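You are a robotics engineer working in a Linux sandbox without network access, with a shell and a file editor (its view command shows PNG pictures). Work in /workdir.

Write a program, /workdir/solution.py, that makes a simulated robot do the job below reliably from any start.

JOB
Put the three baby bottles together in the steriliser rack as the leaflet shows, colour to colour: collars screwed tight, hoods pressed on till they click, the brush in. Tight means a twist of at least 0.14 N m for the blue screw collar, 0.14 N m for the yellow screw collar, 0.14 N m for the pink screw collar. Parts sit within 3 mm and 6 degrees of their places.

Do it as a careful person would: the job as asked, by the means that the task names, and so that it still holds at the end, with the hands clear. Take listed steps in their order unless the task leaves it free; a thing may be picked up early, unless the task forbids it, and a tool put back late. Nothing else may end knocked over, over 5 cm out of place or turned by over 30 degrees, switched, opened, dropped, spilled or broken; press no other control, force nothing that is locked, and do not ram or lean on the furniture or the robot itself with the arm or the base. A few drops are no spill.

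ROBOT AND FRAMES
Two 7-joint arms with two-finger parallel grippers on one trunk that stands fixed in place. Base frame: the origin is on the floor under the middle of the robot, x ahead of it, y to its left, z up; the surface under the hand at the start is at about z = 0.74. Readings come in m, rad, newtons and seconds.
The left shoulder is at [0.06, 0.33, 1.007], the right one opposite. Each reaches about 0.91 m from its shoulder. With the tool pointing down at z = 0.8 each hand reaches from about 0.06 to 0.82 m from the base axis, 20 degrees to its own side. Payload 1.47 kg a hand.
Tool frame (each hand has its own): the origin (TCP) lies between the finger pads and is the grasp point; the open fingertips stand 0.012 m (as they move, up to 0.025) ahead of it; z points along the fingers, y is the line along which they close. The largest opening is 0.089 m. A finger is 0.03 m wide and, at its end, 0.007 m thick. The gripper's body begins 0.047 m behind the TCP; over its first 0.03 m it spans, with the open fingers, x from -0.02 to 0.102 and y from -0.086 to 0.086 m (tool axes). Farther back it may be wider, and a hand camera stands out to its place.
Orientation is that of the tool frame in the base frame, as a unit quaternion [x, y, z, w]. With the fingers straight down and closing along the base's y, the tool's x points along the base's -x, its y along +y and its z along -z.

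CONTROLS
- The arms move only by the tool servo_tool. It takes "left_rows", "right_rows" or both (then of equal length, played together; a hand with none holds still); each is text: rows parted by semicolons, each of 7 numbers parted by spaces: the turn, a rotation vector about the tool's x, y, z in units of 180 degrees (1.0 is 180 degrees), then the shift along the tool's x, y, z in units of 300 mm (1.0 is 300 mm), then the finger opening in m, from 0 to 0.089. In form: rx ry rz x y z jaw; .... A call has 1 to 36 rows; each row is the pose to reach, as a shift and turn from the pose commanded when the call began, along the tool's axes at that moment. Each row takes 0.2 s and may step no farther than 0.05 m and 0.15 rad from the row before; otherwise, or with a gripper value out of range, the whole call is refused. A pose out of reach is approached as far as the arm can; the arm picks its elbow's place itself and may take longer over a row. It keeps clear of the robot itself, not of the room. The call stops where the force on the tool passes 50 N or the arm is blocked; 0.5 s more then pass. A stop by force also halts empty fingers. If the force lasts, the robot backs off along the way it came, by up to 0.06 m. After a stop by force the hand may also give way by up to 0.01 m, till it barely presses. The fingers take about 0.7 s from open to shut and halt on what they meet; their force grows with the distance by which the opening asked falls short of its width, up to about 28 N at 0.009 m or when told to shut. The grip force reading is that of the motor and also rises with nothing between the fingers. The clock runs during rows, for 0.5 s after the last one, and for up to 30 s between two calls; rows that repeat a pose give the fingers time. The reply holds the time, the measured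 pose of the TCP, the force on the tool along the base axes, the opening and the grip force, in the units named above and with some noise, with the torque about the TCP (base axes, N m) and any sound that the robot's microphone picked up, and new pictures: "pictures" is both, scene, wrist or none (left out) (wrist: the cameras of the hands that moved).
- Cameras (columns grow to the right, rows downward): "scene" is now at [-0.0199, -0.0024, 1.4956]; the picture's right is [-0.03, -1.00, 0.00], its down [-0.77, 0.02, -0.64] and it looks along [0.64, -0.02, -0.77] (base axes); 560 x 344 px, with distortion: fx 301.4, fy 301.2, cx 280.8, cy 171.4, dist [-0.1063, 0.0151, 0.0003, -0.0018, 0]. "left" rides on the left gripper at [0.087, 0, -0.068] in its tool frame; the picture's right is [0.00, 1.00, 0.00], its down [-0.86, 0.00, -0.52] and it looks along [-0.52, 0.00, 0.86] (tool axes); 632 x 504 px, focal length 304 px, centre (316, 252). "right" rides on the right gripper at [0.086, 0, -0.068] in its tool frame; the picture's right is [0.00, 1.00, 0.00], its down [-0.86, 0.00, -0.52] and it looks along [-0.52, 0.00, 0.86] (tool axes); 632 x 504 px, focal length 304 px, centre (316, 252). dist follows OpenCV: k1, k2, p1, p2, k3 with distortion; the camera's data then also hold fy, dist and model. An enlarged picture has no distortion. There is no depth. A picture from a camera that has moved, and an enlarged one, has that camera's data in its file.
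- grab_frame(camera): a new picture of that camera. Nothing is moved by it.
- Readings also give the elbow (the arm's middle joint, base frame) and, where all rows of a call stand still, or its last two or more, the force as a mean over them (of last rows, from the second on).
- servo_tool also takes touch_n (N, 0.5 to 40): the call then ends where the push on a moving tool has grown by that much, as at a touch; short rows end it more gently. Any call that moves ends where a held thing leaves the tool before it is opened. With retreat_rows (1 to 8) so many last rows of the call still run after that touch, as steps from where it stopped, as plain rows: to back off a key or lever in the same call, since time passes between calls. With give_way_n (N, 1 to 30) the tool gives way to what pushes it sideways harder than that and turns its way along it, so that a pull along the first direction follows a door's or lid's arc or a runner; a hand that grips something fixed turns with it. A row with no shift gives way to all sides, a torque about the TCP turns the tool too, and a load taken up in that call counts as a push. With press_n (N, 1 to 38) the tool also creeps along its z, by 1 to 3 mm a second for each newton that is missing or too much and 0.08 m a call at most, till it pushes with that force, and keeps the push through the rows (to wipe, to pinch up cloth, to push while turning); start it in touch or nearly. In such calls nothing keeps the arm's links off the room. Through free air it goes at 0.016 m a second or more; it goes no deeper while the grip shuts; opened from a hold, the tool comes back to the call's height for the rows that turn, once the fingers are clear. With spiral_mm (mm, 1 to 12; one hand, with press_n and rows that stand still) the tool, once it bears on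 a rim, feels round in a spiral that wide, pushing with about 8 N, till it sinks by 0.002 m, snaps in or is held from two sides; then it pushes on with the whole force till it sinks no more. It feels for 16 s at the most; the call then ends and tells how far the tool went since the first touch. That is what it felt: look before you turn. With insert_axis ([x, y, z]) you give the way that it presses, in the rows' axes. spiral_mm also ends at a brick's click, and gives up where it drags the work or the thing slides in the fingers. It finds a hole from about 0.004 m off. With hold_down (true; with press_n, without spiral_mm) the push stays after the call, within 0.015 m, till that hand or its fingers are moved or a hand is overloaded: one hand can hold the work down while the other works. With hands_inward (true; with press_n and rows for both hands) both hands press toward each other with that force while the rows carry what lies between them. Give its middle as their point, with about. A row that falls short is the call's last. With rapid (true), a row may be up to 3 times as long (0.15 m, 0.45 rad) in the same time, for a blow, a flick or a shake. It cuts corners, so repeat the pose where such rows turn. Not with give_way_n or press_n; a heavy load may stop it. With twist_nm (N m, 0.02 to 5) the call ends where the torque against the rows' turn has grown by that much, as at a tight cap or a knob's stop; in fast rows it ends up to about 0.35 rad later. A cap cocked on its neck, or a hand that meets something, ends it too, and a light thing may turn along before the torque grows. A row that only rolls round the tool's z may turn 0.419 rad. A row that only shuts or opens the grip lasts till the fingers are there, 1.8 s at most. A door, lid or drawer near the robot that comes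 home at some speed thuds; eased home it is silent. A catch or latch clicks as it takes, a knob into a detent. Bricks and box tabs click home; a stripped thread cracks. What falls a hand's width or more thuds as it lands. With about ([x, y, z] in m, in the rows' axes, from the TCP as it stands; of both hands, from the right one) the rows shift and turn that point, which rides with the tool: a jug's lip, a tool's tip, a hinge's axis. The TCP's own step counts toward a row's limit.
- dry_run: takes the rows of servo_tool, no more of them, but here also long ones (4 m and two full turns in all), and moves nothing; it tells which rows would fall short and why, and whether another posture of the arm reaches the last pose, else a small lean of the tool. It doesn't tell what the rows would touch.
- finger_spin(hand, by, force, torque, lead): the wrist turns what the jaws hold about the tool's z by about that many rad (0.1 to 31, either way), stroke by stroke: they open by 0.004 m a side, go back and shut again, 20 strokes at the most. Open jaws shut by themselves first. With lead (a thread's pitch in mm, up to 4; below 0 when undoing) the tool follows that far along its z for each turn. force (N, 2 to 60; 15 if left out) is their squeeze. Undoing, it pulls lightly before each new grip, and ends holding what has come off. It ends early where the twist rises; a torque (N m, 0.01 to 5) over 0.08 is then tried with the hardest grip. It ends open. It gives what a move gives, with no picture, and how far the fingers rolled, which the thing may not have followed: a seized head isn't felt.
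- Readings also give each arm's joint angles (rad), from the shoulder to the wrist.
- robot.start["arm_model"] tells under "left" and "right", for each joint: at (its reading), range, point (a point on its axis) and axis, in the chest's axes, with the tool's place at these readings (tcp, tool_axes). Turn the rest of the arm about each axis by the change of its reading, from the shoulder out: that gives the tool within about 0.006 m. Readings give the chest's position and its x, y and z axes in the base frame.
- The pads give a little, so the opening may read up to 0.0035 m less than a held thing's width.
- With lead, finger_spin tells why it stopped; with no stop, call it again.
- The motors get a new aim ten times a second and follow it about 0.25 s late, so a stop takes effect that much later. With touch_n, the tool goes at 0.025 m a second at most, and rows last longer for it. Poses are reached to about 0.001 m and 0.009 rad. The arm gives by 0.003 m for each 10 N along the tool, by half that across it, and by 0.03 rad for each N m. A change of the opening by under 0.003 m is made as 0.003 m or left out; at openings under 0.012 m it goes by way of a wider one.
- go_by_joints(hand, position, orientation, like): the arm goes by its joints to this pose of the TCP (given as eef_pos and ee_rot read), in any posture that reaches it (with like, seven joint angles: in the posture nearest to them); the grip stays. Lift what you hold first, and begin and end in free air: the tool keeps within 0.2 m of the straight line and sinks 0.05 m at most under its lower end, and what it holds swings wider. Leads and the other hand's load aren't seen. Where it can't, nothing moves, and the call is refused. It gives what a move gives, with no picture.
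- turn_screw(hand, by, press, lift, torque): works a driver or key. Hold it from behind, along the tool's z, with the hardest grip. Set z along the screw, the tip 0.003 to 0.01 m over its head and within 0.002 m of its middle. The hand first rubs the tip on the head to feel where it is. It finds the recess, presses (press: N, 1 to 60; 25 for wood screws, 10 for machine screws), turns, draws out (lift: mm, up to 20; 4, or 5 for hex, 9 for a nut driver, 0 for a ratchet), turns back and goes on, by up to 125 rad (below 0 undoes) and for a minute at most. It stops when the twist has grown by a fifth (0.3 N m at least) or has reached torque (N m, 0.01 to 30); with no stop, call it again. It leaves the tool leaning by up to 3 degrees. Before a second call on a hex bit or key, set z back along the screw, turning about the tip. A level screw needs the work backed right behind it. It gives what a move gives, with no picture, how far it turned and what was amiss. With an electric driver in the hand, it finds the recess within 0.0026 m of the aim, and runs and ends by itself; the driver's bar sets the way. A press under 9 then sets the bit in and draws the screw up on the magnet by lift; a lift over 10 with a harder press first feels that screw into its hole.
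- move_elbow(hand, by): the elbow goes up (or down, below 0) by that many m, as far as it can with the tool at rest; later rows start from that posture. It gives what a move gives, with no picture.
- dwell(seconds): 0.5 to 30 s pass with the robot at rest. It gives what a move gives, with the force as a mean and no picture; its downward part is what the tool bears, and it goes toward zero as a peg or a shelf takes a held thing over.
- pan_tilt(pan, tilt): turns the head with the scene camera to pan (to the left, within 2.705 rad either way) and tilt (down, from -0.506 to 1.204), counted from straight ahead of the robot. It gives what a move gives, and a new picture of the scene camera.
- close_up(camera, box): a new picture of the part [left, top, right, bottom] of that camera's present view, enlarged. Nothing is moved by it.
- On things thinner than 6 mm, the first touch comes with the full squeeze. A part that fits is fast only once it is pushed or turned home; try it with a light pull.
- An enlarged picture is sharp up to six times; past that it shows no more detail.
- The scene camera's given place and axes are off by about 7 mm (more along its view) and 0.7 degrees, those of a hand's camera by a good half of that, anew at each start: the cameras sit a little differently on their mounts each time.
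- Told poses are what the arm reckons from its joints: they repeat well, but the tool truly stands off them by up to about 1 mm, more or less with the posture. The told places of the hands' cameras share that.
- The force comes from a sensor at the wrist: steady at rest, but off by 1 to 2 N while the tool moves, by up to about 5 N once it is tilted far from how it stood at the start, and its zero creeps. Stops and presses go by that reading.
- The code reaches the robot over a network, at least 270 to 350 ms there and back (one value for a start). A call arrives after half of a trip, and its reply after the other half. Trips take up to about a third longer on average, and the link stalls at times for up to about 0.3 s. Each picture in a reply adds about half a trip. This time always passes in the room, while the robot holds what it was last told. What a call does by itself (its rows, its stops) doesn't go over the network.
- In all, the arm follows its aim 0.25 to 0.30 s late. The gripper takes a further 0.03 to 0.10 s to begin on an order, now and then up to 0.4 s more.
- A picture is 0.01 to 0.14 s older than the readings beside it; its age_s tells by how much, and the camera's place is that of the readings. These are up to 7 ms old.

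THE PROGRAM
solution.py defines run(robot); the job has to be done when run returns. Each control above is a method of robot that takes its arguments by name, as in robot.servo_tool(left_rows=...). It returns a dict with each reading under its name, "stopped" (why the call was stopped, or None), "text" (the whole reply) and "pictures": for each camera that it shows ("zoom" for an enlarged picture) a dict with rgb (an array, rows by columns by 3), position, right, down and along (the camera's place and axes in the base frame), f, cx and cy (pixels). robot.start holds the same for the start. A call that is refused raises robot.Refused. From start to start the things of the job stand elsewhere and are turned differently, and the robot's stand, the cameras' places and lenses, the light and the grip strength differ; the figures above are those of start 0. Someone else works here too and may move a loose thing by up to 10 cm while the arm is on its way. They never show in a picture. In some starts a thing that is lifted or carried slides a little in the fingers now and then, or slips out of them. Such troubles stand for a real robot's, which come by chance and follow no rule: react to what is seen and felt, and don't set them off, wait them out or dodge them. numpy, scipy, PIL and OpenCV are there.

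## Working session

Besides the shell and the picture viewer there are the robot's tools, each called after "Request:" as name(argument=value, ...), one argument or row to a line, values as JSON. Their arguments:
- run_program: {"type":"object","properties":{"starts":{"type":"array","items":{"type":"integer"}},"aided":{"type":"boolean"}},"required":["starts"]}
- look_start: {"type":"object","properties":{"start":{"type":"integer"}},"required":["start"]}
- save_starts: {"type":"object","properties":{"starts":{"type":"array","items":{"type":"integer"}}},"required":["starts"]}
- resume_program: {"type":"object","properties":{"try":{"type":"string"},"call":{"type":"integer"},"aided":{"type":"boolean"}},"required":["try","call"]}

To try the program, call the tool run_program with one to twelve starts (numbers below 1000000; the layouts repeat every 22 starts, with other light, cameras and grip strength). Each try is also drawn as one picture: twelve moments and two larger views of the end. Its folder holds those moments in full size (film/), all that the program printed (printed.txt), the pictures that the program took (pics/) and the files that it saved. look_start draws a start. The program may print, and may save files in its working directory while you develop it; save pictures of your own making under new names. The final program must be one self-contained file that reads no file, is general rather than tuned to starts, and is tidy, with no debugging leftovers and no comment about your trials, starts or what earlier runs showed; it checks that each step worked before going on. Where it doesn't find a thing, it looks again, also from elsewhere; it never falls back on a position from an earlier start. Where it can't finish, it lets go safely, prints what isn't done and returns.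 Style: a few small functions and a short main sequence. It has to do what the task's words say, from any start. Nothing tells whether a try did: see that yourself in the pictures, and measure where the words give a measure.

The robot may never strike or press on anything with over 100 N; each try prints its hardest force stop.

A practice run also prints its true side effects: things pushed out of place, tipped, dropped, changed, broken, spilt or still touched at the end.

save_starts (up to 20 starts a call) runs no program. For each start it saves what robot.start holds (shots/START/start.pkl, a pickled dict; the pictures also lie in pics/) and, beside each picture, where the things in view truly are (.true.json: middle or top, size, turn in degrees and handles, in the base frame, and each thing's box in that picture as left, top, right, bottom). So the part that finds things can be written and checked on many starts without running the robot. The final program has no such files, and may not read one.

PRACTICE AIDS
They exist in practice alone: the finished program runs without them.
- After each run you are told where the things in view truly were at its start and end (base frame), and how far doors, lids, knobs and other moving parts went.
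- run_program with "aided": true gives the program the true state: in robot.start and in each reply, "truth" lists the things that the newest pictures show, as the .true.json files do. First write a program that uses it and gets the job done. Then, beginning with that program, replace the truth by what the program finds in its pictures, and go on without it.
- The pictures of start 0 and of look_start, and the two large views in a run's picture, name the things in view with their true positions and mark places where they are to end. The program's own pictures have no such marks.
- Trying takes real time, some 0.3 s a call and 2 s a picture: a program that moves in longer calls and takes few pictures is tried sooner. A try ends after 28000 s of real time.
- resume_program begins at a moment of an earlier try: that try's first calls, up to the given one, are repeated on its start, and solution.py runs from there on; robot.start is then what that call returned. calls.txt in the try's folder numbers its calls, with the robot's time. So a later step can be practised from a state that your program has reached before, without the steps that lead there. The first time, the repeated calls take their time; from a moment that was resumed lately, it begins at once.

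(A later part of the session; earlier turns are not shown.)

Request:
run_program(
  starts=[142,145,151,155,137,138,139,140,141,143,146,147],
  aided=true,
)

```text
start 142: the program ran to its end; ended at 1415 s after 490 calls; force stops 0; side effects: none; picture: runs/063_start142/film.png
truly, at the start (base frame, m): blue baby bottle middle [0.694, -0.259, 0.808], turned 109.0 degrees; vent tube middle [0.454, 0.131, 0.76], turned 31.0 degrees; rubber teat middle [0.442, 0.414, 0.767], turned 177.0 degrees; yellow baby bottle middle [0.613, 0.26, 0.808], turned -117.0 degrees; vent tube middle [0.774, 0.392, 0.76], turned -128.0 degrees; rubber teat middle [0.677, 0.04, 0.773], turned 3.0 degrees; pink baby bottle middle [0.875, -0.226, 0.768], turned -88.0 degrees; vent tube middle [0.445, 0.223, 0.759], turned 104.0 degrees; rubber teat middle [0.733, 0.08, 0.773], turned 176.0 degrees; teat brush middle [0.735, -0.059, 0.808], turned 35.0 degrees; blue screw collar middle [0.502, -0.165, 0.766], turned 179.0 degrees; blue bottle hood middle [0.683, 0.446, 0.773], turned 128.0 degrees; yellow screw collar middle [0.619, -0.32, 0.766], turned 92.0 degrees; yellow bottle hood middle [0.481, -0.289, 0.773], turned 40.0 degrees; pink screw collar middle [0.596, -0.224, 0.766], turned -24.0 degrees; pink bottle hood middle [0.468, 0.259, 0.773], turned 18.0 degrees
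truly, at the end (base frame, m): blue baby bottle middle [0.544, 0.147, 0.816], turned 152.0 degrees; yellow baby bottle middle [0.544, 0.053, 0.816], turned -160.0 degrees; pink baby bottle middle [0.544, -0.043, 0.816], turned -75.0 degrees; teat brush middle [0.606, 0.006, 0.816], turned 58.0 degrees; blue screw collar middle [0.544, 0.147, 0.874], turned -153.0 degrees; blue bottle hood middle [0.544, 0.147, 0.904], turned 101.0 degrees; yellow screw collar middle [0.544, 0.053, 0.874], turned 128.0 degrees; yellow bottle hood middle [0.544, 0.053, 0.904], turned 85.0 degrees; pink screw collar middle [0.544, -0.043, 0.874], turned -14.0 degrees; pink bottle hood middle [0.544, -0.043, 0.904], turned 2.0 degrees
Looking again: the pink bottle had to be moved first.
Looking again: the part does not sit in its place.
All done.
real 3101 s, sim 1414.7 s

start 145: the program ran to its end; ended at 1478 s after 502 calls; force stops 0; side effects: none; picture: runs/063_start145/film.png
truly, at the start (base frame, m): blue baby bottle middle [0.681, -0.145, 0.808], turned -167.0 degrees; vent tube middle [0.727, 0.208, 0.766], turned 25.0 degrees; rubber teat middle [0.791, 0.376, 0.768], turned -178.0 degrees; yellow baby bottle middle [0.705, 0.129, 0.808], turned -87.0 degrees; vent tube middle [0.633, 0.176, 0.766], turned 92.0 degrees; rubber teat middle [0.577, 0.233, 0.773], turned -161.0 degrees; pink baby bottle middle [0.861, -0.3, 0.768], turned -90.0 degrees; vent tube middle [0.504, 0.237, 0.766], turned 90.0 degrees; rubber teat middle [0.675, 0.36, 0.773], turned 134.0 degrees; teat brush middle [0.756, -0.203, 0.808], turned -5.0 degrees; blue screw collar middle [0.446, -0.09, 0.763], turned 59.0 degrees; blue bottle hood middle [0.442, -0.001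, 0.769], turned 154.0 degrees; yellow screw collar middle [0.579, -0.212, 0.766], turned 154.0 degrees; yellow bottle hood middle [0.488, -0.251, 0.773], turned -149.0 degrees; pink screw collar middle [0.674, 0.06, 0.766], turned -89.0 degrees; pink bottle hood middle [0.542, 0.374, 0.773], turned -62.0 degrees
truly, at the end (base frame, m): blue baby bottle middle [0.544, 0.099, 0.816], turned -146.0 degrees; yellow baby bottle middle [0.545, 0.004, 0.816], turned -118.0 degrees; pink baby bottle middle [0.544, -0.091, 0.816], turned 15.0 degrees; teat brush middle [0.606, -0.043, 0.816], turned 16.0 degrees; blue screw collar middle [0.544, 0.099, 0.874], turned 77.0 degrees; blue bottle hood middle [0.544, 0.099, 0.904], turned -74.0 degrees; yellow screw collar middle [0.545, 0.004, 0.874], turned 170.0 degrees; yellow bottle hood middle [0.545, 0.004, 0.904], turned -115.0 degrees; pink screw collar middle [0.544, -0.091, 0.874], turned -99.0 degrees; pink bottle hood middle [0.544, -0.091, 0.904], turned -110.0 degrees
Looking again: the pink bottle had to be moved first.
Looking again: the teat had to be moved first.
Looking again: the blue hood had to be moved first.
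All done.
real 3093 s, sim 1477.6 s

start 151: the program ran to its end; ended at 1354 s after 471 calls; force stops 0; side effects: none; picture: runs/063_start151/film.png
truly, at the start (base frame, m): blue baby bottle middle [0.814, -0.209, 0.796], turned 87.0 degrees; vent tube middle [0.655, 0.382, 0.766], turned 161.0 degrees; rubber teat middle [0.713, 0.234, 0.773], turned 15.0 degrees; yellow baby bottle middle [0.685, 0.07, 0.808], turned -161.0 degrees; vent tube middle [0.753, 0.501, 0.754], turned 162.0 degrees; rubber teat middle [0.482, 0.467, 0.768], turned -64.0 degrees; pink baby bottle middle [0.729, -0.107, 0.808], turned -74.0 degrees; vent tube middle [0.47, 0.377, 0.762], turned -86.0 degrees; rubber teat middle [0.545, 0.336, 0.773], turned 127.0 degrees; teat brush middle [0.681, -0.032, 0.808], turned -128.0 degrees; blue screw collar middle [0.535, -0.14, 0.766], turned 62.0 degrees; blue bottle hood middle [0.378, 0.303, 0.761], turned 20.0 degrees; yellow screw collar middle [0.598, -0.306, 0.766], turned 177.0 degrees; yellow bottle hood middle [0.614, -0.194, 0.773], turned 178.0 degrees; pink screw collar middle [0.444, -0.014, 0.762], turned 136.0 degrees; pink bottle hood middle [0.729, 0.351, 0.773], turned 176.0 degrees
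truly, at the end (base frame, m): blue baby bottle middle [0.545, 0.148, 0.816], turned 119.0 degrees; yellow baby bottle middle [0.545, 0.053, 0.816], turned 180.0 degrees; pink baby bottle middle [0.545, -0.042, 0.816], turned -68.0 degrees; teat brush middle [0.606, 0.005, 0.816], turned -120.0 degrees; blue screw collar middle [0.545, 0.148, 0.874], turned 99.0 degrees; blue bottle hood middle [0.545, 0.148, 0.904], turned -48.0 degrees; yellow screw collar middle [0.545, 0.053, 0.874], turned -143.0 degrees; yellow bottle hood middle [0.545, 0.053, 0.904], turned -151.0 degrees; pink screw collar middle [0.545, -0.042, 0.874], turned 130.0 degrees; pink bottle hood middle [0.545, -0.042, 0.904], turned 147.0 degrees
Looking again: the blue hood had to be moved first.
All done.
real 2916 s, sim 1353.6 s

start 155: the program ran to its end; ended at 1367 s after 464 calls; force stops 0; side effects: none; picture: runs/063_start155/film.png
truly, at the start (base frame, m): blue baby bottle middle [0.681, -0.312, 0.808], turned 89.0 degrees; vent tube middle [0.553, 0.405, 0.766], turned -168.0 degrees; rubber teat middle [0.793, 0.352, 0.768], turned 4.0 degrees; yellow baby bottle middle [0.677, 0.178, 0.808], turned -173.0 degrees; vent tube middle [0.672, 0.414, 0.766], turned -51.0 degrees; rubber teat middle [0.414, 0.332, 0.752], turned -103.0 degrees; pink baby bottle middle [0.69, -0.046, 0.808], turned 170.0 degrees; vent tube middle [0.452, 0.02, 0.777], turned -169.0 degrees; rubber teat middle [0.626, 0.263, 0.773], turned -25.0 degrees; teat brush middle [0.823, -0.209, 0.796], turned 30.0 degrees; blue screw collar middle [0.501, -0.137, 0.766], turned 119.0 degrees; blue bottle hood middle [0.683, 0.042, 0.773], turned -148.0 degrees; yellow screw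 collar middle [0.464, -0.347, 0.762], turned -77.0 degrees; yellow bottle hood middle [0.614, -0.298, 0.773], turned -88.0 degrees; pink screw collar middle [0.616, -0.222, 0.766], turned 178.0 degrees; pink bottle hood middle [0.763, 0.434, 0.773], turned 176.0 degrees
truly, at the end (base frame, m): blue baby bottle middle [0.546, 0.149, 0.816], turned 135.0 degrees; yellow baby bottle middle [0.545, 0.055, 0.816], turned 163.0 degrees; pink baby bottle middle [0.544, -0.041, 0.816], turned 163.0 degrees; teat brush middle [0.606, 0.007, 0.816], turned 47.0 degrees; blue screw collar middle [0.546, 0.149, 0.874], turned 154.0 degrees; blue bottle hood middle [0.546, 0.149, 0.904], turned -131.0 degrees; yellow screw collar middle [0.545, 0.055, 0.874], turned 77.0 degrees; yellow bottle hood middle [0.545, 0.055, 0.904], turned -42.0 degrees; pink screw collar middle [0.544, -0.041, 0.874], turned -176.0 degrees; pink bottle hood middle [0.544, -0.041, 0.904], turned 130.0 degrees
Looking again: the part does not sit in its place.
All done.
real 2862 s, sim 1366.9 s

start 137: the program ran to its end; ended at 1251 s after 449 calls; force stops 0; side effects: none; picture: runs/063_start137/film.png
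truly, at the start (base frame, m): blue baby bottle middle [0.711, -0.199, 0.808], turned 6.0 degrees; vent tube middle [0.53, 0.341, 0.766], turned 96.0 degrees; rubber teat middle [0.557, 0.274, 0.773], turned 3.0 degrees; yellow baby bottle middle [0.754, 0.32, 0.808], turned -170.0 degrees; vent tube middle [0.669, 0.351, 0.76], turned 17.0 degrees; rubber teat middle [0.438, 0.31, 0.767], turned 92.0 degrees; pink baby bottle middle [0.82, -0.32, 0.796], turned -59.0 degrees; vent tube middle [0.463, 0.207, 0.766], turned 4.0 degrees; rubber teat middle [0.606, 0.129, 0.773], turned -1.0 degrees; teat brush middle [0.755, -0.281, 0.808], turned -175.0 degrees; blue screw collar middle [0.554, -0.341, 0.766], turned 175.0 degrees; blue bottle hood middle [0.643, 0.217, 0.773], turned -165.0 degrees; yellow screw collar middle [0.445, -0.379, 0.763], turned -68.0 degrees; yellow bottle hood middle [0.634, -0.406, 0.773], turned 46.0 degrees; pink screw collar middle [0.446, -0.274, 0.763], turned -88.0 degrees; pink bottle hood middle [0.725, 0.065, 0.773], turned 9.0 degrees
truly, at the end (base frame, m): blue baby bottle middle [0.545, 0.049, 0.816], turned 23.0 degrees; yellow baby bottle middle [0.545, -0.046, 0.816], turned 146.0 degrees; pink baby bottle middle [0.545, -0.141, 0.816], turned -41.0 degrees; vent tube middle [0.545, -0.047, 0.851], turned -22.0 degrees; teat brush middle [0.606, -0.093, 0.816], turned -150.0 degrees; blue screw collar middle [0.545, 0.049, 0.874], turned -148.0 degrees; blue bottle hood middle [0.545, 0.049, 0.904], turned -173.0 degrees; yellow screw collar middle [0.545, -0.046, 0.874], turned 45.0 degrees; yellow bottle hood middle [0.545, -0.046, 0.904], turned 84.0 degrees; pink screw collar middle [0.545, -0.141, 0.874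], turned 7.0 degrees; pink bottle hood middle [0.545, -0.141, 0.904], turned -14.0 degrees
All done.
real 2672 s, sim 1250.5 s

start 138: the program ran to its end; ended at 1395 s after 481 calls; force stops 0; side effects: none; picture: runs/063_start138/film.png
truly, at the start (base frame, m): blue baby bottle middle [0.729, -0.141, 0.808], turned -111.0 degrees; vent tube middle [0.524, 0.413, 0.777], turned 41.0 degrees; rubber teat middle [0.724, 0.287, 0.773], turned 9.0 degrees; yellow baby bottle middle [0.603, 0.389, 0.808], turned 117.0 degrees; vent tube middle [0.663, 0.06, 0.766], turned 3.0 degrees; rubber teat middle [0.442, 0.307, 0.767], turned 174.0 degrees; pink baby bottle middle [0.699, -0.358, 0.808], turned 15.0 degrees; vent tube middle [0.655, 0.305, 0.766], turned 16.0 degrees; rubber teat middle [0.439, -0.044, 0.767], turned -108.0 degrees; teat brush middle [0.723, -0.077, 0.808], turned 90.0 degrees; blue screw collar middle [0.473, -0.343, 0.766], turned 76.0 degrees; blue bottle hood middle [0.649, 0.213, 0.773], turned 84.0 degrees; yellow screw collar middle [0.513, -0.221, 0.766], turned -36.0 degrees; yellow bottle hood middle [0.59, -0.31, 0.773], turned -149.0 degrees; pink screw collar middle [0.6, -0.407, 0.764], turned -161.0 degrees; pink bottle hood middle [0.733, 0.391, 0.773], turned 30.0 degrees
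truly, at the end (base frame, m): blue baby bottle middle [0.544, 0.099, 0.816], turned -84.0 degrees; yellow baby bottle middle [0.544, 0.004, 0.816], turned 69.0 degrees; pink baby bottle middle [0.544, -0.091, 0.816], turned 41.0 degrees; teat brush middle [0.605, -0.043, 0.816], turned 55.0 degrees; blue screw collar middle [0.544, 0.099, 0.874], turned 114.0 degrees; blue bottle hood middle [0.544, 0.099, 0.904], turned 81.0 degrees; yellow screw collar middle [0.544, 0.004, 0.874], turned -15.0 degrees; yellow bottle hood middle [0.544, 0.004, 0.904], turned -107.0 degrees; pink screw collar middle [0.544, -0.091, 0.874], turned -72.0 degrees; pink bottle hood middle [0.544, -0.091, 0.904], turned -4.0 degrees
Looking again: the part does not sit in its place.
Looking again: the fingers missed the teat.
All done.
real 3058 s, sim 1394.5 s

start 139: the program ran to its end; ended at 1342 s after 464 calls; force stops 0; side effects: none; picture: runs/063_start139/film.png
truly, at the start (base frame, m): blue baby bottle middle [0.727, -0.112, 0.808], turned -14.0 degrees; vent tube middle [0.706, 0.464, 0.766], turned 96.0 degrees; rubber teat middle [0.491, 0.338, 0.773], turned -165.0 degrees; yellow baby bottle middle [0.693, 0.088, 0.808], turned 15.0 degrees; vent tube middle [0.642, 0.311, 0.766], turned 127.0 degrees; rubber teat middle [0.569, 0.275, 0.773], turned 83.0 degrees; pink baby bottle middle [0.697, -0.246, 0.808], turned 79.0 degrees; vent tube middle [0.451, 0.074, 0.777], turned -28.0 degrees; rubber teat middle [0.681, 0.381, 0.773], turned 15.0 degrees; teat brush middle [0.723, 0.023, 0.808], turned 90.0 degrees; blue screw collar middle [0.469, -0.133, 0.766], turned 142.0 degrees; blue bottle hood middle [0.759, 0.384, 0.773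], turned 32.0 degrees; yellow screw collar middle [0.516, -0.263, 0.766], turned 84.0 degrees; yellow bottle hood middle [0.609, -0.294, 0.773], turned 117.0 degrees; pink screw collar middle [0.608, -0.092, 0.766], turned 90.0 degrees; pink bottle hood middle [0.442, 0.19, 0.769], turned -2.0 degrees
truly, at the end (base frame, m): blue baby bottle middle [0.544, 0.198, 0.816], turned 18.0 degrees; yellow baby bottle middle [0.544, 0.102, 0.816], turned 1.0 degrees; pink baby bottle middle [0.544, 0.007, 0.816], turned 111.0 degrees; teat brush middle [0.606, 0.056, 0.816], turned 103.0 degrees; blue screw collar middle [0.544, 0.198, 0.874], turned 173.0 degrees; blue bottle hood middle [0.544, 0.198, 0.904], turned 27.0 degrees; yellow screw collar middle [0.544, 0.102, 0.874], turned 103.0 degrees; yellow bottle hood middle [0.544, 0.102, 0.904], turned 159.0 degrees; pink screw collar middle [0.544, 0.007, 0.874], turned 87.0 degrees; pink bottle hood middle [0.544, 0.007, 0.904], turned -93.0 degrees
Looking again: the pink hood had to be moved first.
All done.
real 2818 s, sim 1341.4 s

start 140: the program ran to its end; ended at 1384 s after 478 calls; force stops 0; side effects: none; picture: runs/063_start140/film.png
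truly, at the start (base frame, m): blue baby bottle middle [0.745, -0.152, 0.808], turned -18.0 degrees; vent tube middle [0.452, 0.393, 0.754], turned -119.0 degrees; rubber teat middle [0.676, 0.32, 0.773], turned -75.0 degrees; yellow baby bottle middle [0.678, 0.246, 0.808], turned 156.0 degrees; vent tube middle [0.745, 0.371, 0.766], turned -122.0 degrees; rubber teat middle [0.713, 0.119, 0.773], turned 9.0 degrees; pink baby bottle middle [0.758, -0.375, 0.808], turned 26.0 degrees; vent tube middle [0.748, 0.28, 0.766], turned 95.0 degrees; rubber teat middle [0.515, -0.033, 0.773], turned -88.0 degrees; teat brush middle [0.822, -0.241, 0.808], turned 100.0 degrees; blue screw collar middle [0.5, -0.256, 0.764], turned -72.0 degrees; blue bottle hood middle [0.789, 0.158, 0.773], turned 117.0 degrees; yellow screw collar middle [0.629, -0.369, 0.766], turned -121.0 degrees; yellow bottle hood middle [0.661, -0.246, 0.773], turned 24.0 degrees; pink screw collar middle [0.784, -0.023, 0.766], turned -146.0 degrees; pink bottle hood middle [0.573, 0.314, 0.773], turned -80.0 degrees
truly, at the end (base frame, m): blue baby bottle middle [0.594, 0.097, 0.816], turned 11.0 degrees; yellow baby bottle middle [0.594, 0.003, 0.816], turned 136.0 degrees; pink baby bottle middle [0.593, -0.092, 0.816], turned 47.0 degrees; teat brush middle [0.656, -0.045, 0.816], turned 133.0 degrees; blue screw collar middle [0.594, 0.097, 0.874], turned 35.0 degrees; blue bottle hood middle [0.594, 0.097, 0.904], turned 118.0 degrees; yellow screw collar middle [0.594, 0.003, 0.874], turned -86.0 degrees; yellow bottle hood middle [0.594, 0.003, 0.904], turned 66.0 degrees; pink screw collar middle [0.593, -0.092, 0.874], turned -95.0 degrees; pink bottle hood middle [0.593, -0.092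, 0.904], turned -42.0 degrees
Looking again: the part does not sit in its place.
All done.
real 2881 s, sim 1383.7 s

start 141: the program ran to its end; ended at 1218 s after 437 calls; force stops 0; side effects: none; picture: runs/063_start141/film.png
truly, at the start (base frame, m): blue baby bottle middle [0.702, -0.22, 0.808], turned 27.0 degrees; vent tube middle [0.742, 0.431, 0.766], turned -78.0 degrees; rubber teat middle [0.615, 0.418, 0.773], turned 111.0 degrees; yellow baby bottle middle [0.712, 0.285, 0.808], turned 86.0 degrees; vent tube middle [0.57, 0.564, 0.777], turned 4.0 degrees; rubber teat middle [0.728, 0.533, 0.773], turned -34.0 degrees; pink baby bottle middle [0.752, -0.133, 0.808], turned -166.0 degrees; vent tube middle [0.696, 0.354, 0.766], turned -107.0 degrees; rubber teat middle [0.461, 0.19, 0.773], turned -21.0 degrees; teat brush middle [0.708, 0.035, 0.808], turned 20.0 degrees; blue screw collar middle [0.464, -0.113, 0.766], turned -123.0 degrees; blue bottle hood middle [0.739, 0.185, 0.773], turned 24.0 degrees; yellow screw collar middle [0.476, -0.217, 0.766], turned 50.0 degrees; yellow bottle hood middle [0.623, -0.122, 0.773], turned 90.0 degrees; pink screw collar middle [0.589, -0.217, 0.766], turned -52.0 degrees; pink bottle hood middle [0.649, 0.536, 0.773], turned 139.0 degrees
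truly, at the end (base frame, m): blue baby bottle middle [0.545, 0.247, 0.816], turned 66.0 degrees; yellow baby bottle middle [0.545, 0.153, 0.816], turned 62.0 degrees; pink baby bottle middle [0.545, 0.058, 0.816], turned -148.0 degrees; teat brush middle [0.606, 0.105, 0.816], turned 16.0 degrees; blue screw collar middle [0.545, 0.247, 0.874], turned -85.0 degrees; blue bottle hood middle [0.545, 0.247, 0.904], turned 38.0 degrees; yellow screw collar middle [0.545, 0.153, 0.874], turned 122.0 degrees; yellow bottle hood middle [0.545, 0.153, 0.904], turned 123.0 degrees; pink screw collar middle [0.545, 0.058, 0.874], turned -32.0 degrees; pink bottle hood middle [0.545, 0.058, 0.904], turned 108.0 degrees
All done.
real 2676 s, sim 1218.0 s

start 143: the program ran to its end; ended at 1233 s after 432 calls; force stops 0; side effects: none; picture: runs/063_start143/film.png
truly, at the start (base frame, m): blue baby bottle middle [0.723, -0.037, 0.808], turned -90.0 degrees; vent tube middle [0.723, 0.532, 0.766], turned -88.0 degrees; rubber teat middle [0.585, 0.409, 0.773], turned -18.0 degrees; yellow baby bottle middle [0.729, 0.285, 0.808], turned -34.0 degrees; vent tube middle [0.471, 0.567, 0.777], turned 40.0 degrees; rubber teat middle [0.776, 0.403, 0.773], turned -104.0 degrees; pink baby bottle middle [0.744, -0.119, 0.808], turned -81.0 degrees; vent tube middle [0.447, 0.217, 0.777], turned 118.0 degrees; rubber teat middle [0.442, 0.378, 0.767], turned 26.0 degrees; teat brush middle [0.722, 0.047, 0.808], turned -6.0 degrees; blue screw collar middle [0.506, -0.056, 0.766], turned -152.0 degrees; blue bottle hood middle [0.684, 0.175, 0.773], turned -13.0 degrees; yellow screw collar middle [0.516, -0.223, 0.766], turned 46.0 degrees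; yellow bottle hood middle [0.634, -0.243, 0.773], turned 42.0 degrees; pink screw collar middle [0.618, -0.035, 0.766], turned 84.0 degrees; pink bottle hood middle [0.698, 0.428, 0.773], turned -22.0 degrees
truly, at the end (base frame, m): blue baby bottle middle [0.545, 0.248, 0.816], turned -69.0 degrees; yellow baby bottle middle [0.545, 0.153, 0.816], turned -62.0 degrees; pink baby bottle middle [0.545, 0.058, 0.816], turned -89.0 degrees; teat brush middle [0.607, 0.105, 0.816], turned 9.0 degrees; blue screw collar middle [0.545, 0.248, 0.874], turned -111.0 degrees; blue bottle hood middle [0.545, 0.248, 0.904], turned -1.0 degrees; yellow screw collar middle [0.545, 0.153, 0.874], turned 90.0 degrees; yellow bottle hood middle [0.545, 0.153, 0.904], turned 107.0 degrees; pink screw collar middle [0.545, 0.058, 0.874], turned 90.0 degrees; pink bottle hood middle [0.545, 0.058, 0.904], turned -59.0 degrees
All done.
real 2750 s, sim 1232.8 s

start 146: the program ran to its end; ended at 1440 s after 498 calls; force stops 0; side effects: none; picture: runs/063_start146/film.png
truly, at the start (base frame, m): blue baby bottle middle [0.721, -0.022, 0.808], turned -168.0 degrees; vent tube middle [0.608, 0.419, 0.766], turned 98.0 degrees; rubber teat middle [0.794, 0.489, 0.767], turned -91.0 degrees; yellow baby bottle middle [0.684, 0.519, 0.808], turned 34.0 degrees; vent tube middle [0.562, 0.567, 0.777], turned 59.0 degrees; rubber teat middle [0.439, 0.22, 0.767], turned 156.0 degrees; pink baby bottle middle [0.746, -0.226, 0.808], turned 136.0 degrees; vent tube middle [0.453, 0.306, 0.777], turned 79.0 degrees; rubber teat middle [0.748, 0.207, 0.773], turned -175.0 degrees; teat brush middle [0.74, -0.116, 0.808], turned -40.0 degrees; blue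 screw collar middle [0.446, -0.044, 0.763], turned 43.0 degrees; blue bottle hood middle [0.478, 0.42, 0.773], turned -7.0 degrees; yellow screw collar middle [0.577, -0.198, 0.766], turned -35.0 degrees; yellow bottle hood middle [0.623, -0.122, 0.773], turned 90.0 degrees; pink screw collar middle [0.581, -0.041, 0.766], turned 30.0 degrees; pink bottle hood middle [0.72, 0.403, 0.773], turned -101.0 degrees
truly, at the end (base frame, m): blue baby bottle middle [0.544, 0.248, 0.816], turned -147.0 degrees; yellow baby bottle middle [0.544, 0.153, 0.816], turned -17.0 degrees; pink baby bottle middle [0.544, 0.058, 0.816], turned 154.0 degrees; teat brush middle [0.605, 0.107, 0.816], turned -9.0 degrees; blue screw collar middle [0.544, 0.248, 0.874], turned 73.0 degrees; blue bottle hood middle [0.544, 0.248, 0.904], turned -23.0 degrees; yellow screw collar middle [0.544, 0.153, 0.874], turned -9.0 degrees; yellow bottle hood middle [0.544, 0.153, 0.904], turned 123.0 degrees; pink screw collar middle [0.544, 0.058, 0.874], turned 33.0 degrees; pink bottle hood middle [0.544, 0.058, 0.904], turned -122.0 degrees
Looking again: the vent is not where it was.
Looking again: the part does not sit in its place.
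Looking again: the teat had to be moved first.
All done.
real 2950 s, sim 1440.3 s

start 147: the program ran to its end; ended at 1326 s after 463 calls; force stops 0; side effects: none; picture: runs/063_start147/film.png
truly, at the start (base frame, m): blue baby bottle middle [0.7, -0.232, 0.808], turned -78.0 degrees; vent tube middle [0.601, 0.55, 0.76], turned -51.0 degrees; rubber teat middle [0.772, 0.506, 0.773], turned 94.0 degrees; yellow baby bottle middle [0.647, 0.434, 0.808], turned 92.0 degrees; vent tube middle [0.719, 0.166, 0.766], turned 135.0 degrees; rubber teat middle [0.504, 0.572, 0.767], turned -145.0 degrees; pink baby bottle middle [0.731, -0.074, 0.808], turned -118.0 degrees; vent tube middle [0.629, 0.336, 0.766], turned 175.0 degrees; rubber teat middle [0.672, 0.538, 0.773], turned -166.0 degrees; teat brush middle [0.678, 0.019, 0.808], turned 172.0 degrees; blue screw collar middle [0.546, -0.176, 0.766], turned -175.0 degrees; blue bottle hood middle [0.446, 0.18, 0.77], turned -107.0 degrees; yellow screw collar middle [0.542, -0.263, 0.762], turned 108.0 degrees; yellow bottle hood middle [0.443, -0.153, 0.769], turned 130.0 degrees; pink screw collar middle [0.447, -0.058, 0.763], turned -101.0 degrees; pink bottle hood middle [0.563, 0.428, 0.773], turned 77.0 degrees
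truly, at the end (base frame, m): blue baby bottle middle [0.545, 0.249, 0.816], turned -40.0 degrees; yellow baby bottle middle [0.545, 0.154, 0.816], turned 46.0 degrees; pink baby bottle middle [0.545, 0.059, 0.816], turned -105.0 degrees; teat brush middle [0.607, 0.107, 0.816], turned -171.0 degrees; blue screw collar middle [0.545, 0.249, 0.874], turned -144.0 degrees; blue bottle hood middle [0.545, 0.249, 0.904], turned -61.0 degrees; yellow screw collar middle [0.545, 0.154, 0.874], turned -145.0 degrees; yellow bottle hood middle [0.545, 0.154, 0.904], turned 108.0 degrees; pink screw collar middle [0.545, 0.059, 0.874], turned -56.0 degrees; pink bottle hood middle [0.545, 0.059, 0.904], turned 42.0 degrees
Looking again: the blue hood had to be moved first.
All done.
real 2799 s, sim 1325.9 s
```

```bash
cd /workdir; (echo "import glob;RUNS=sorted(glob.glob('/workdir/runs/063*'))"; cat dev/screws.py)|src/py; for s in 142 155 138 140 146; do f=runs/063_start$s/trace.txt; n=$(grep -n "TROUBLE the part does not sit" $f | head -1 | cut -d: -f1); echo "--- $s"; head -$n $f | grep "==" | tail -1;  head -$n $f | grep "^#" | tail -4 | cut -c1-170; done; grep -c thud runs/063*/trace.txt
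```

```text
063_start137 5 y 700 M0.26 F0.4 7:50 | p 712 M0.25 F0.4 7:65 | b 707 M0.23 F0.7 7:54
063_start138 6 y 706 M0.25 F0.5 7:54 | p 704 M0.23 F0.5 7:60 | b 710 M0.24 F0.4 7:61
063_start139 7 p 716 M0.28 F0.8 7:64 | b 65 M0.03 F2.0  | b 706 M0.24 F0.6 7:56
063_start140 8 y 703 M0.23 F0.7 7:60 | p 705 M0.25 F0.6 7:57 | b 709 M0.24 F0.6 7:59
063_start141 9 y 701 M0.27 F0.5 7:53 | p 710 M0.26 F0.5 7:62 | b 704 M0.26 F0.7 7:58
063_start142 10 y 706 M0.25 F0.8 7:57 | p 709 M0.44 F0.7 7:58 | b 704 M0.25 F0.3 7:58
063_start143 11 y 701 M0.24 F0.5 7:57 | p 703 M0.24 F0.7 7:65 | b 718 M0.24 F0.5 7:67
063_start145 13 y -90 M-0.05 F0.6  | p 707 M0.23 F1.0 7:57 | b 699 M0.20 F0.5 7:53 | y 707 M0.20 F0.6 7:54
063_start146 14 y 708 M0.25 F0.4 7:58 | p 705 M0.25 F0.6 7:58 | b 699 M0.25 F0.5 7:51
063_start147 15 y -51 M0.03 F0.7  | p 704 M0.23 F0.7 7:54 | b 709 M0.26 F0.6 7:61 | y 703 M0.26 F0.5 7:54
063_start151 19 y 703 M0.27 F0.4 7:60 | p 709 M0.28 F0.6 7:60 | b 713 M0.40 F0.4 7:60
063_start155 1 y 702 M0.24 F0.7 7:54 | p 701 M0.24 F0.6 7:55 | b 712 M0.71 F0.3 7:63
[-89.6727 -75.3623 -61.0519  47.7671 702.1112 704.8092 708.8889 718.1793]
--- 142
    == teat blue #191 t=581.1 real=904
#202 t=611.5 real=969 servo {'left_rows': 1, 'touch_n': 6} p=[0.5447, 0.1489, 0.9301] F=[0.0, 0.1, 0.4] M=[0.0, -0.02, 0.02] w=0.0208 g=27.3 q=[0.16, 0.51, 0.02, 1.48, 0.
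#203 t=613.0 real=974 servo {'left_rows': 1, 'touch_n': 6} p=[0.5449, 0.1488, 0.9227] F=[0.0, 0.2, 0.5] M=[0.0, -0.01, 0.01] w=0.0208 g=26.7 q=[0.16, 0.52, 0.02, 1.49, 0.
#204 t=614.3 real=980 servo {'left_rows': 1} p=[0.5449, 0.1488, 0.9227] F=[0.1, 0.1, 0.4] M=[0.01, -0.01, 0.01] w=0.0399 g=0.0 q=[0.16, 0.52, 0.02, 1.49, 0.38, 1.56, 0.7]
#205 t=616.5 real=986 servo {'pictures': 'wrist', 'left_rows': 7} p=[0.5803, 0.1732, 1.03] F=[0.2, 0.0, 0.2] M=[0.02, 0.03, -0.01] w=0.0399 g=0.0 q=[0.1, 0.65, 0.03, 0.98
--- 155
    == teat pink #151 t=475.2 real=667
#162 t=507.1 real=730 servo {'left_rows': 1, 'touch_n': 6} p=[0.5483, -0.0354, 0.9328] F=[0.1, -1.1, 0.5] M=[0.17, -0.04, -0.1] w=0.0208 g=28.3 q=[0.34, 0.68, 0.04, 1.32,
#163 t=508.9 real=735 servo {'left_rows': 1, 'touch_n': 6} p=[0.5486, -0.0358, 0.9229] F=[-0.2, -0.7, 1.5] M=[0.16, -0.05, -0.09] w=0.0208 g=27.6 q=[0.34, 0.69, 0.04, 1.3
#164 t=510.3 real=739 servo {'left_rows': 1} p=[0.5488, -0.0357, 0.9228] F=[0.0, -0.9, 0.6] M=[0.16, -0.06, -0.09] w=0.04 g=0.2 q=[0.34, 0.69, 0.04, 1.33, 0.75, 1.45, 1.0
#165 t=512.7 real=743 servo {'pictures': 'wrist', 'left_rows': 7} p=[0.5841, 0.01, 1.018] F=[0.0, -1.2, 0.5] M=[0.17, -0.04, -0.1] w=0.04 g=0.0 q=[0.24, 0.74, 0.04, 0.99,
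--- 138
    == teat pink #152 t=465.6 real=649
#164 t=502.5 real=733 servo {'right_rows': 1, 'touch_n': 6} p=[0.5463, -0.0915, 0.9324] F=[0.2, -0.2, 0.1] M=[0.01, 0.02, -0.02] w=0.0207 g=28.2 q=[0.37, 0.51, -0.01, 1.4
#165 t=504.2 real=738 servo {'right_rows': 1, 'touch_n': 6} p=[0.5458, -0.0908, 0.9231] F=[0.2, -0.3, 0.0] M=[0.03, 0.02, -0.01] w=0.0207 g=27.7 q=[0.37, 0.51, -0.01, 1.4
#166 t=505.5 real=743 servo {'right_rows': 1} p=[0.5459, -0.0918, 0.9234] F=[0.2, -0.1, 0.2] M=[0.01, 0.01, 0.0] w=0.04 g=0.1 q=[0.37, 0.51, -0.01, 1.46, 0.22, 1.47, 0.6]
#167 t=507.7 real=749 servo {'pictures': 'wrist', 'right_rows': 7} p=[0.5721, -0.0996, 1.0378] F=[0.3, -0.1, 0.1] M=[0.02, 0.04, -0.01] w=0.04 g=0.1 q=[0.33, 0.62, -0.0, 
--- 140
    == vent pink #92 t=289.8 real=395
#113 t=350.9 real=461 servo {'right_rows': 1} p=[0.5925, -0.0932, 0.9047] F=[0.1, -0.3, 0.7] M=[0.06, 0.03, 0.0] w=0.0173 g=27.8 q=[0.4, 0.43, 0.02, 1.65, -0.02, 1.06, -0
#114 t=353.5 real=464 servo {'right_rows': 7, 'touch_n': 6} p=[0.5933, -0.0931, 0.9048] F=[-0.1, -0.5, 0.9] M=[0.03, -0.02, -0.01] w=0.0173 g=28.1 q=[0.43, 0.43, -0.01, 1
#115 t=354.8 real=466 servo {'right_rows': 1} p=[0.5932, -0.0932, 0.9048] F=[-0.1, -0.3, 0.4] M=[0.04, -0.02, -0.01] w=0.0268 g=0.0 q=[0.43, 0.43, -0.01, 1.65, 0.0, 1.06,
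#116 t=357.1 real=468 servo {'pictures': 'wrist', 'right_rows': 7} p=[0.5927, -0.0934, 1.0246] F=[0.1, -0.3, 0.3] M=[0.05, 0.01, -0.01] w=0.0268 g=0.0 q=[0.42, 0.37, -0.0
--- 146
    == vent yellow #126 t=391.3 real=523
#147 t=452.4 real=630 servo {'left_rows': 1} p=[0.5405, 0.1523, 0.9075] F=[0.2, 0.1, 0.3] M=[0.02, 0.03, 0.0] w=0.0187 g=26.2 q=[0.31, 0.2, 0.05, 1.97, -0.01, 0.97, 0.1] 
#148 t=454.7 real=637 servo {'left_rows': 7, 'touch_n': 6} p=[0.5414, 0.1531, 0.9071] F=[0.1, 1.1, 4.7] M=[0.06, 0.06, 0.04] w=0.0187 g=25.6 q=[0.28, 0.2, 0.08, 1.97, -0.
#149 t=456.4 real=642 servo {'left_rows': 1} p=[0.5412, 0.1532, 0.907] F=[0.4, -0.1, 0.1] M=[0.03, 0.05, 0.0] w=0.0285 g=0.0 q=[0.28, 0.2, 0.08, 1.98, -0.02, 0.96, -0.17]
#150 t=458.6 real=647 servo {'pictures': 'wrist', 'left_rows': 7} p=[0.5404, 0.1529, 1.0251] F=[0.4, 0.0, 0.1] M=[0.02, 0.05, -0.01] w=0.0285 g=0.2 q=[0.27, 0.12, 0.08, 1
runs/063_start137/trace.txt:0
runs/063_start138/trace.txt:0
runs/063_start139/trace.txt:0
runs/063_start140/trace.txt:0
runs/063_start141/trace.txt:0
runs/063_start142/trace.txt:0
runs/063_start143/trace.txt:0
runs/063_start145/trace.txt:0
runs/063_start146/trace.txt:1
runs/063_start147/trace.txt:0
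runs/063_start151/trace.txt:0
runs/063_start155/trace.txt:0
```

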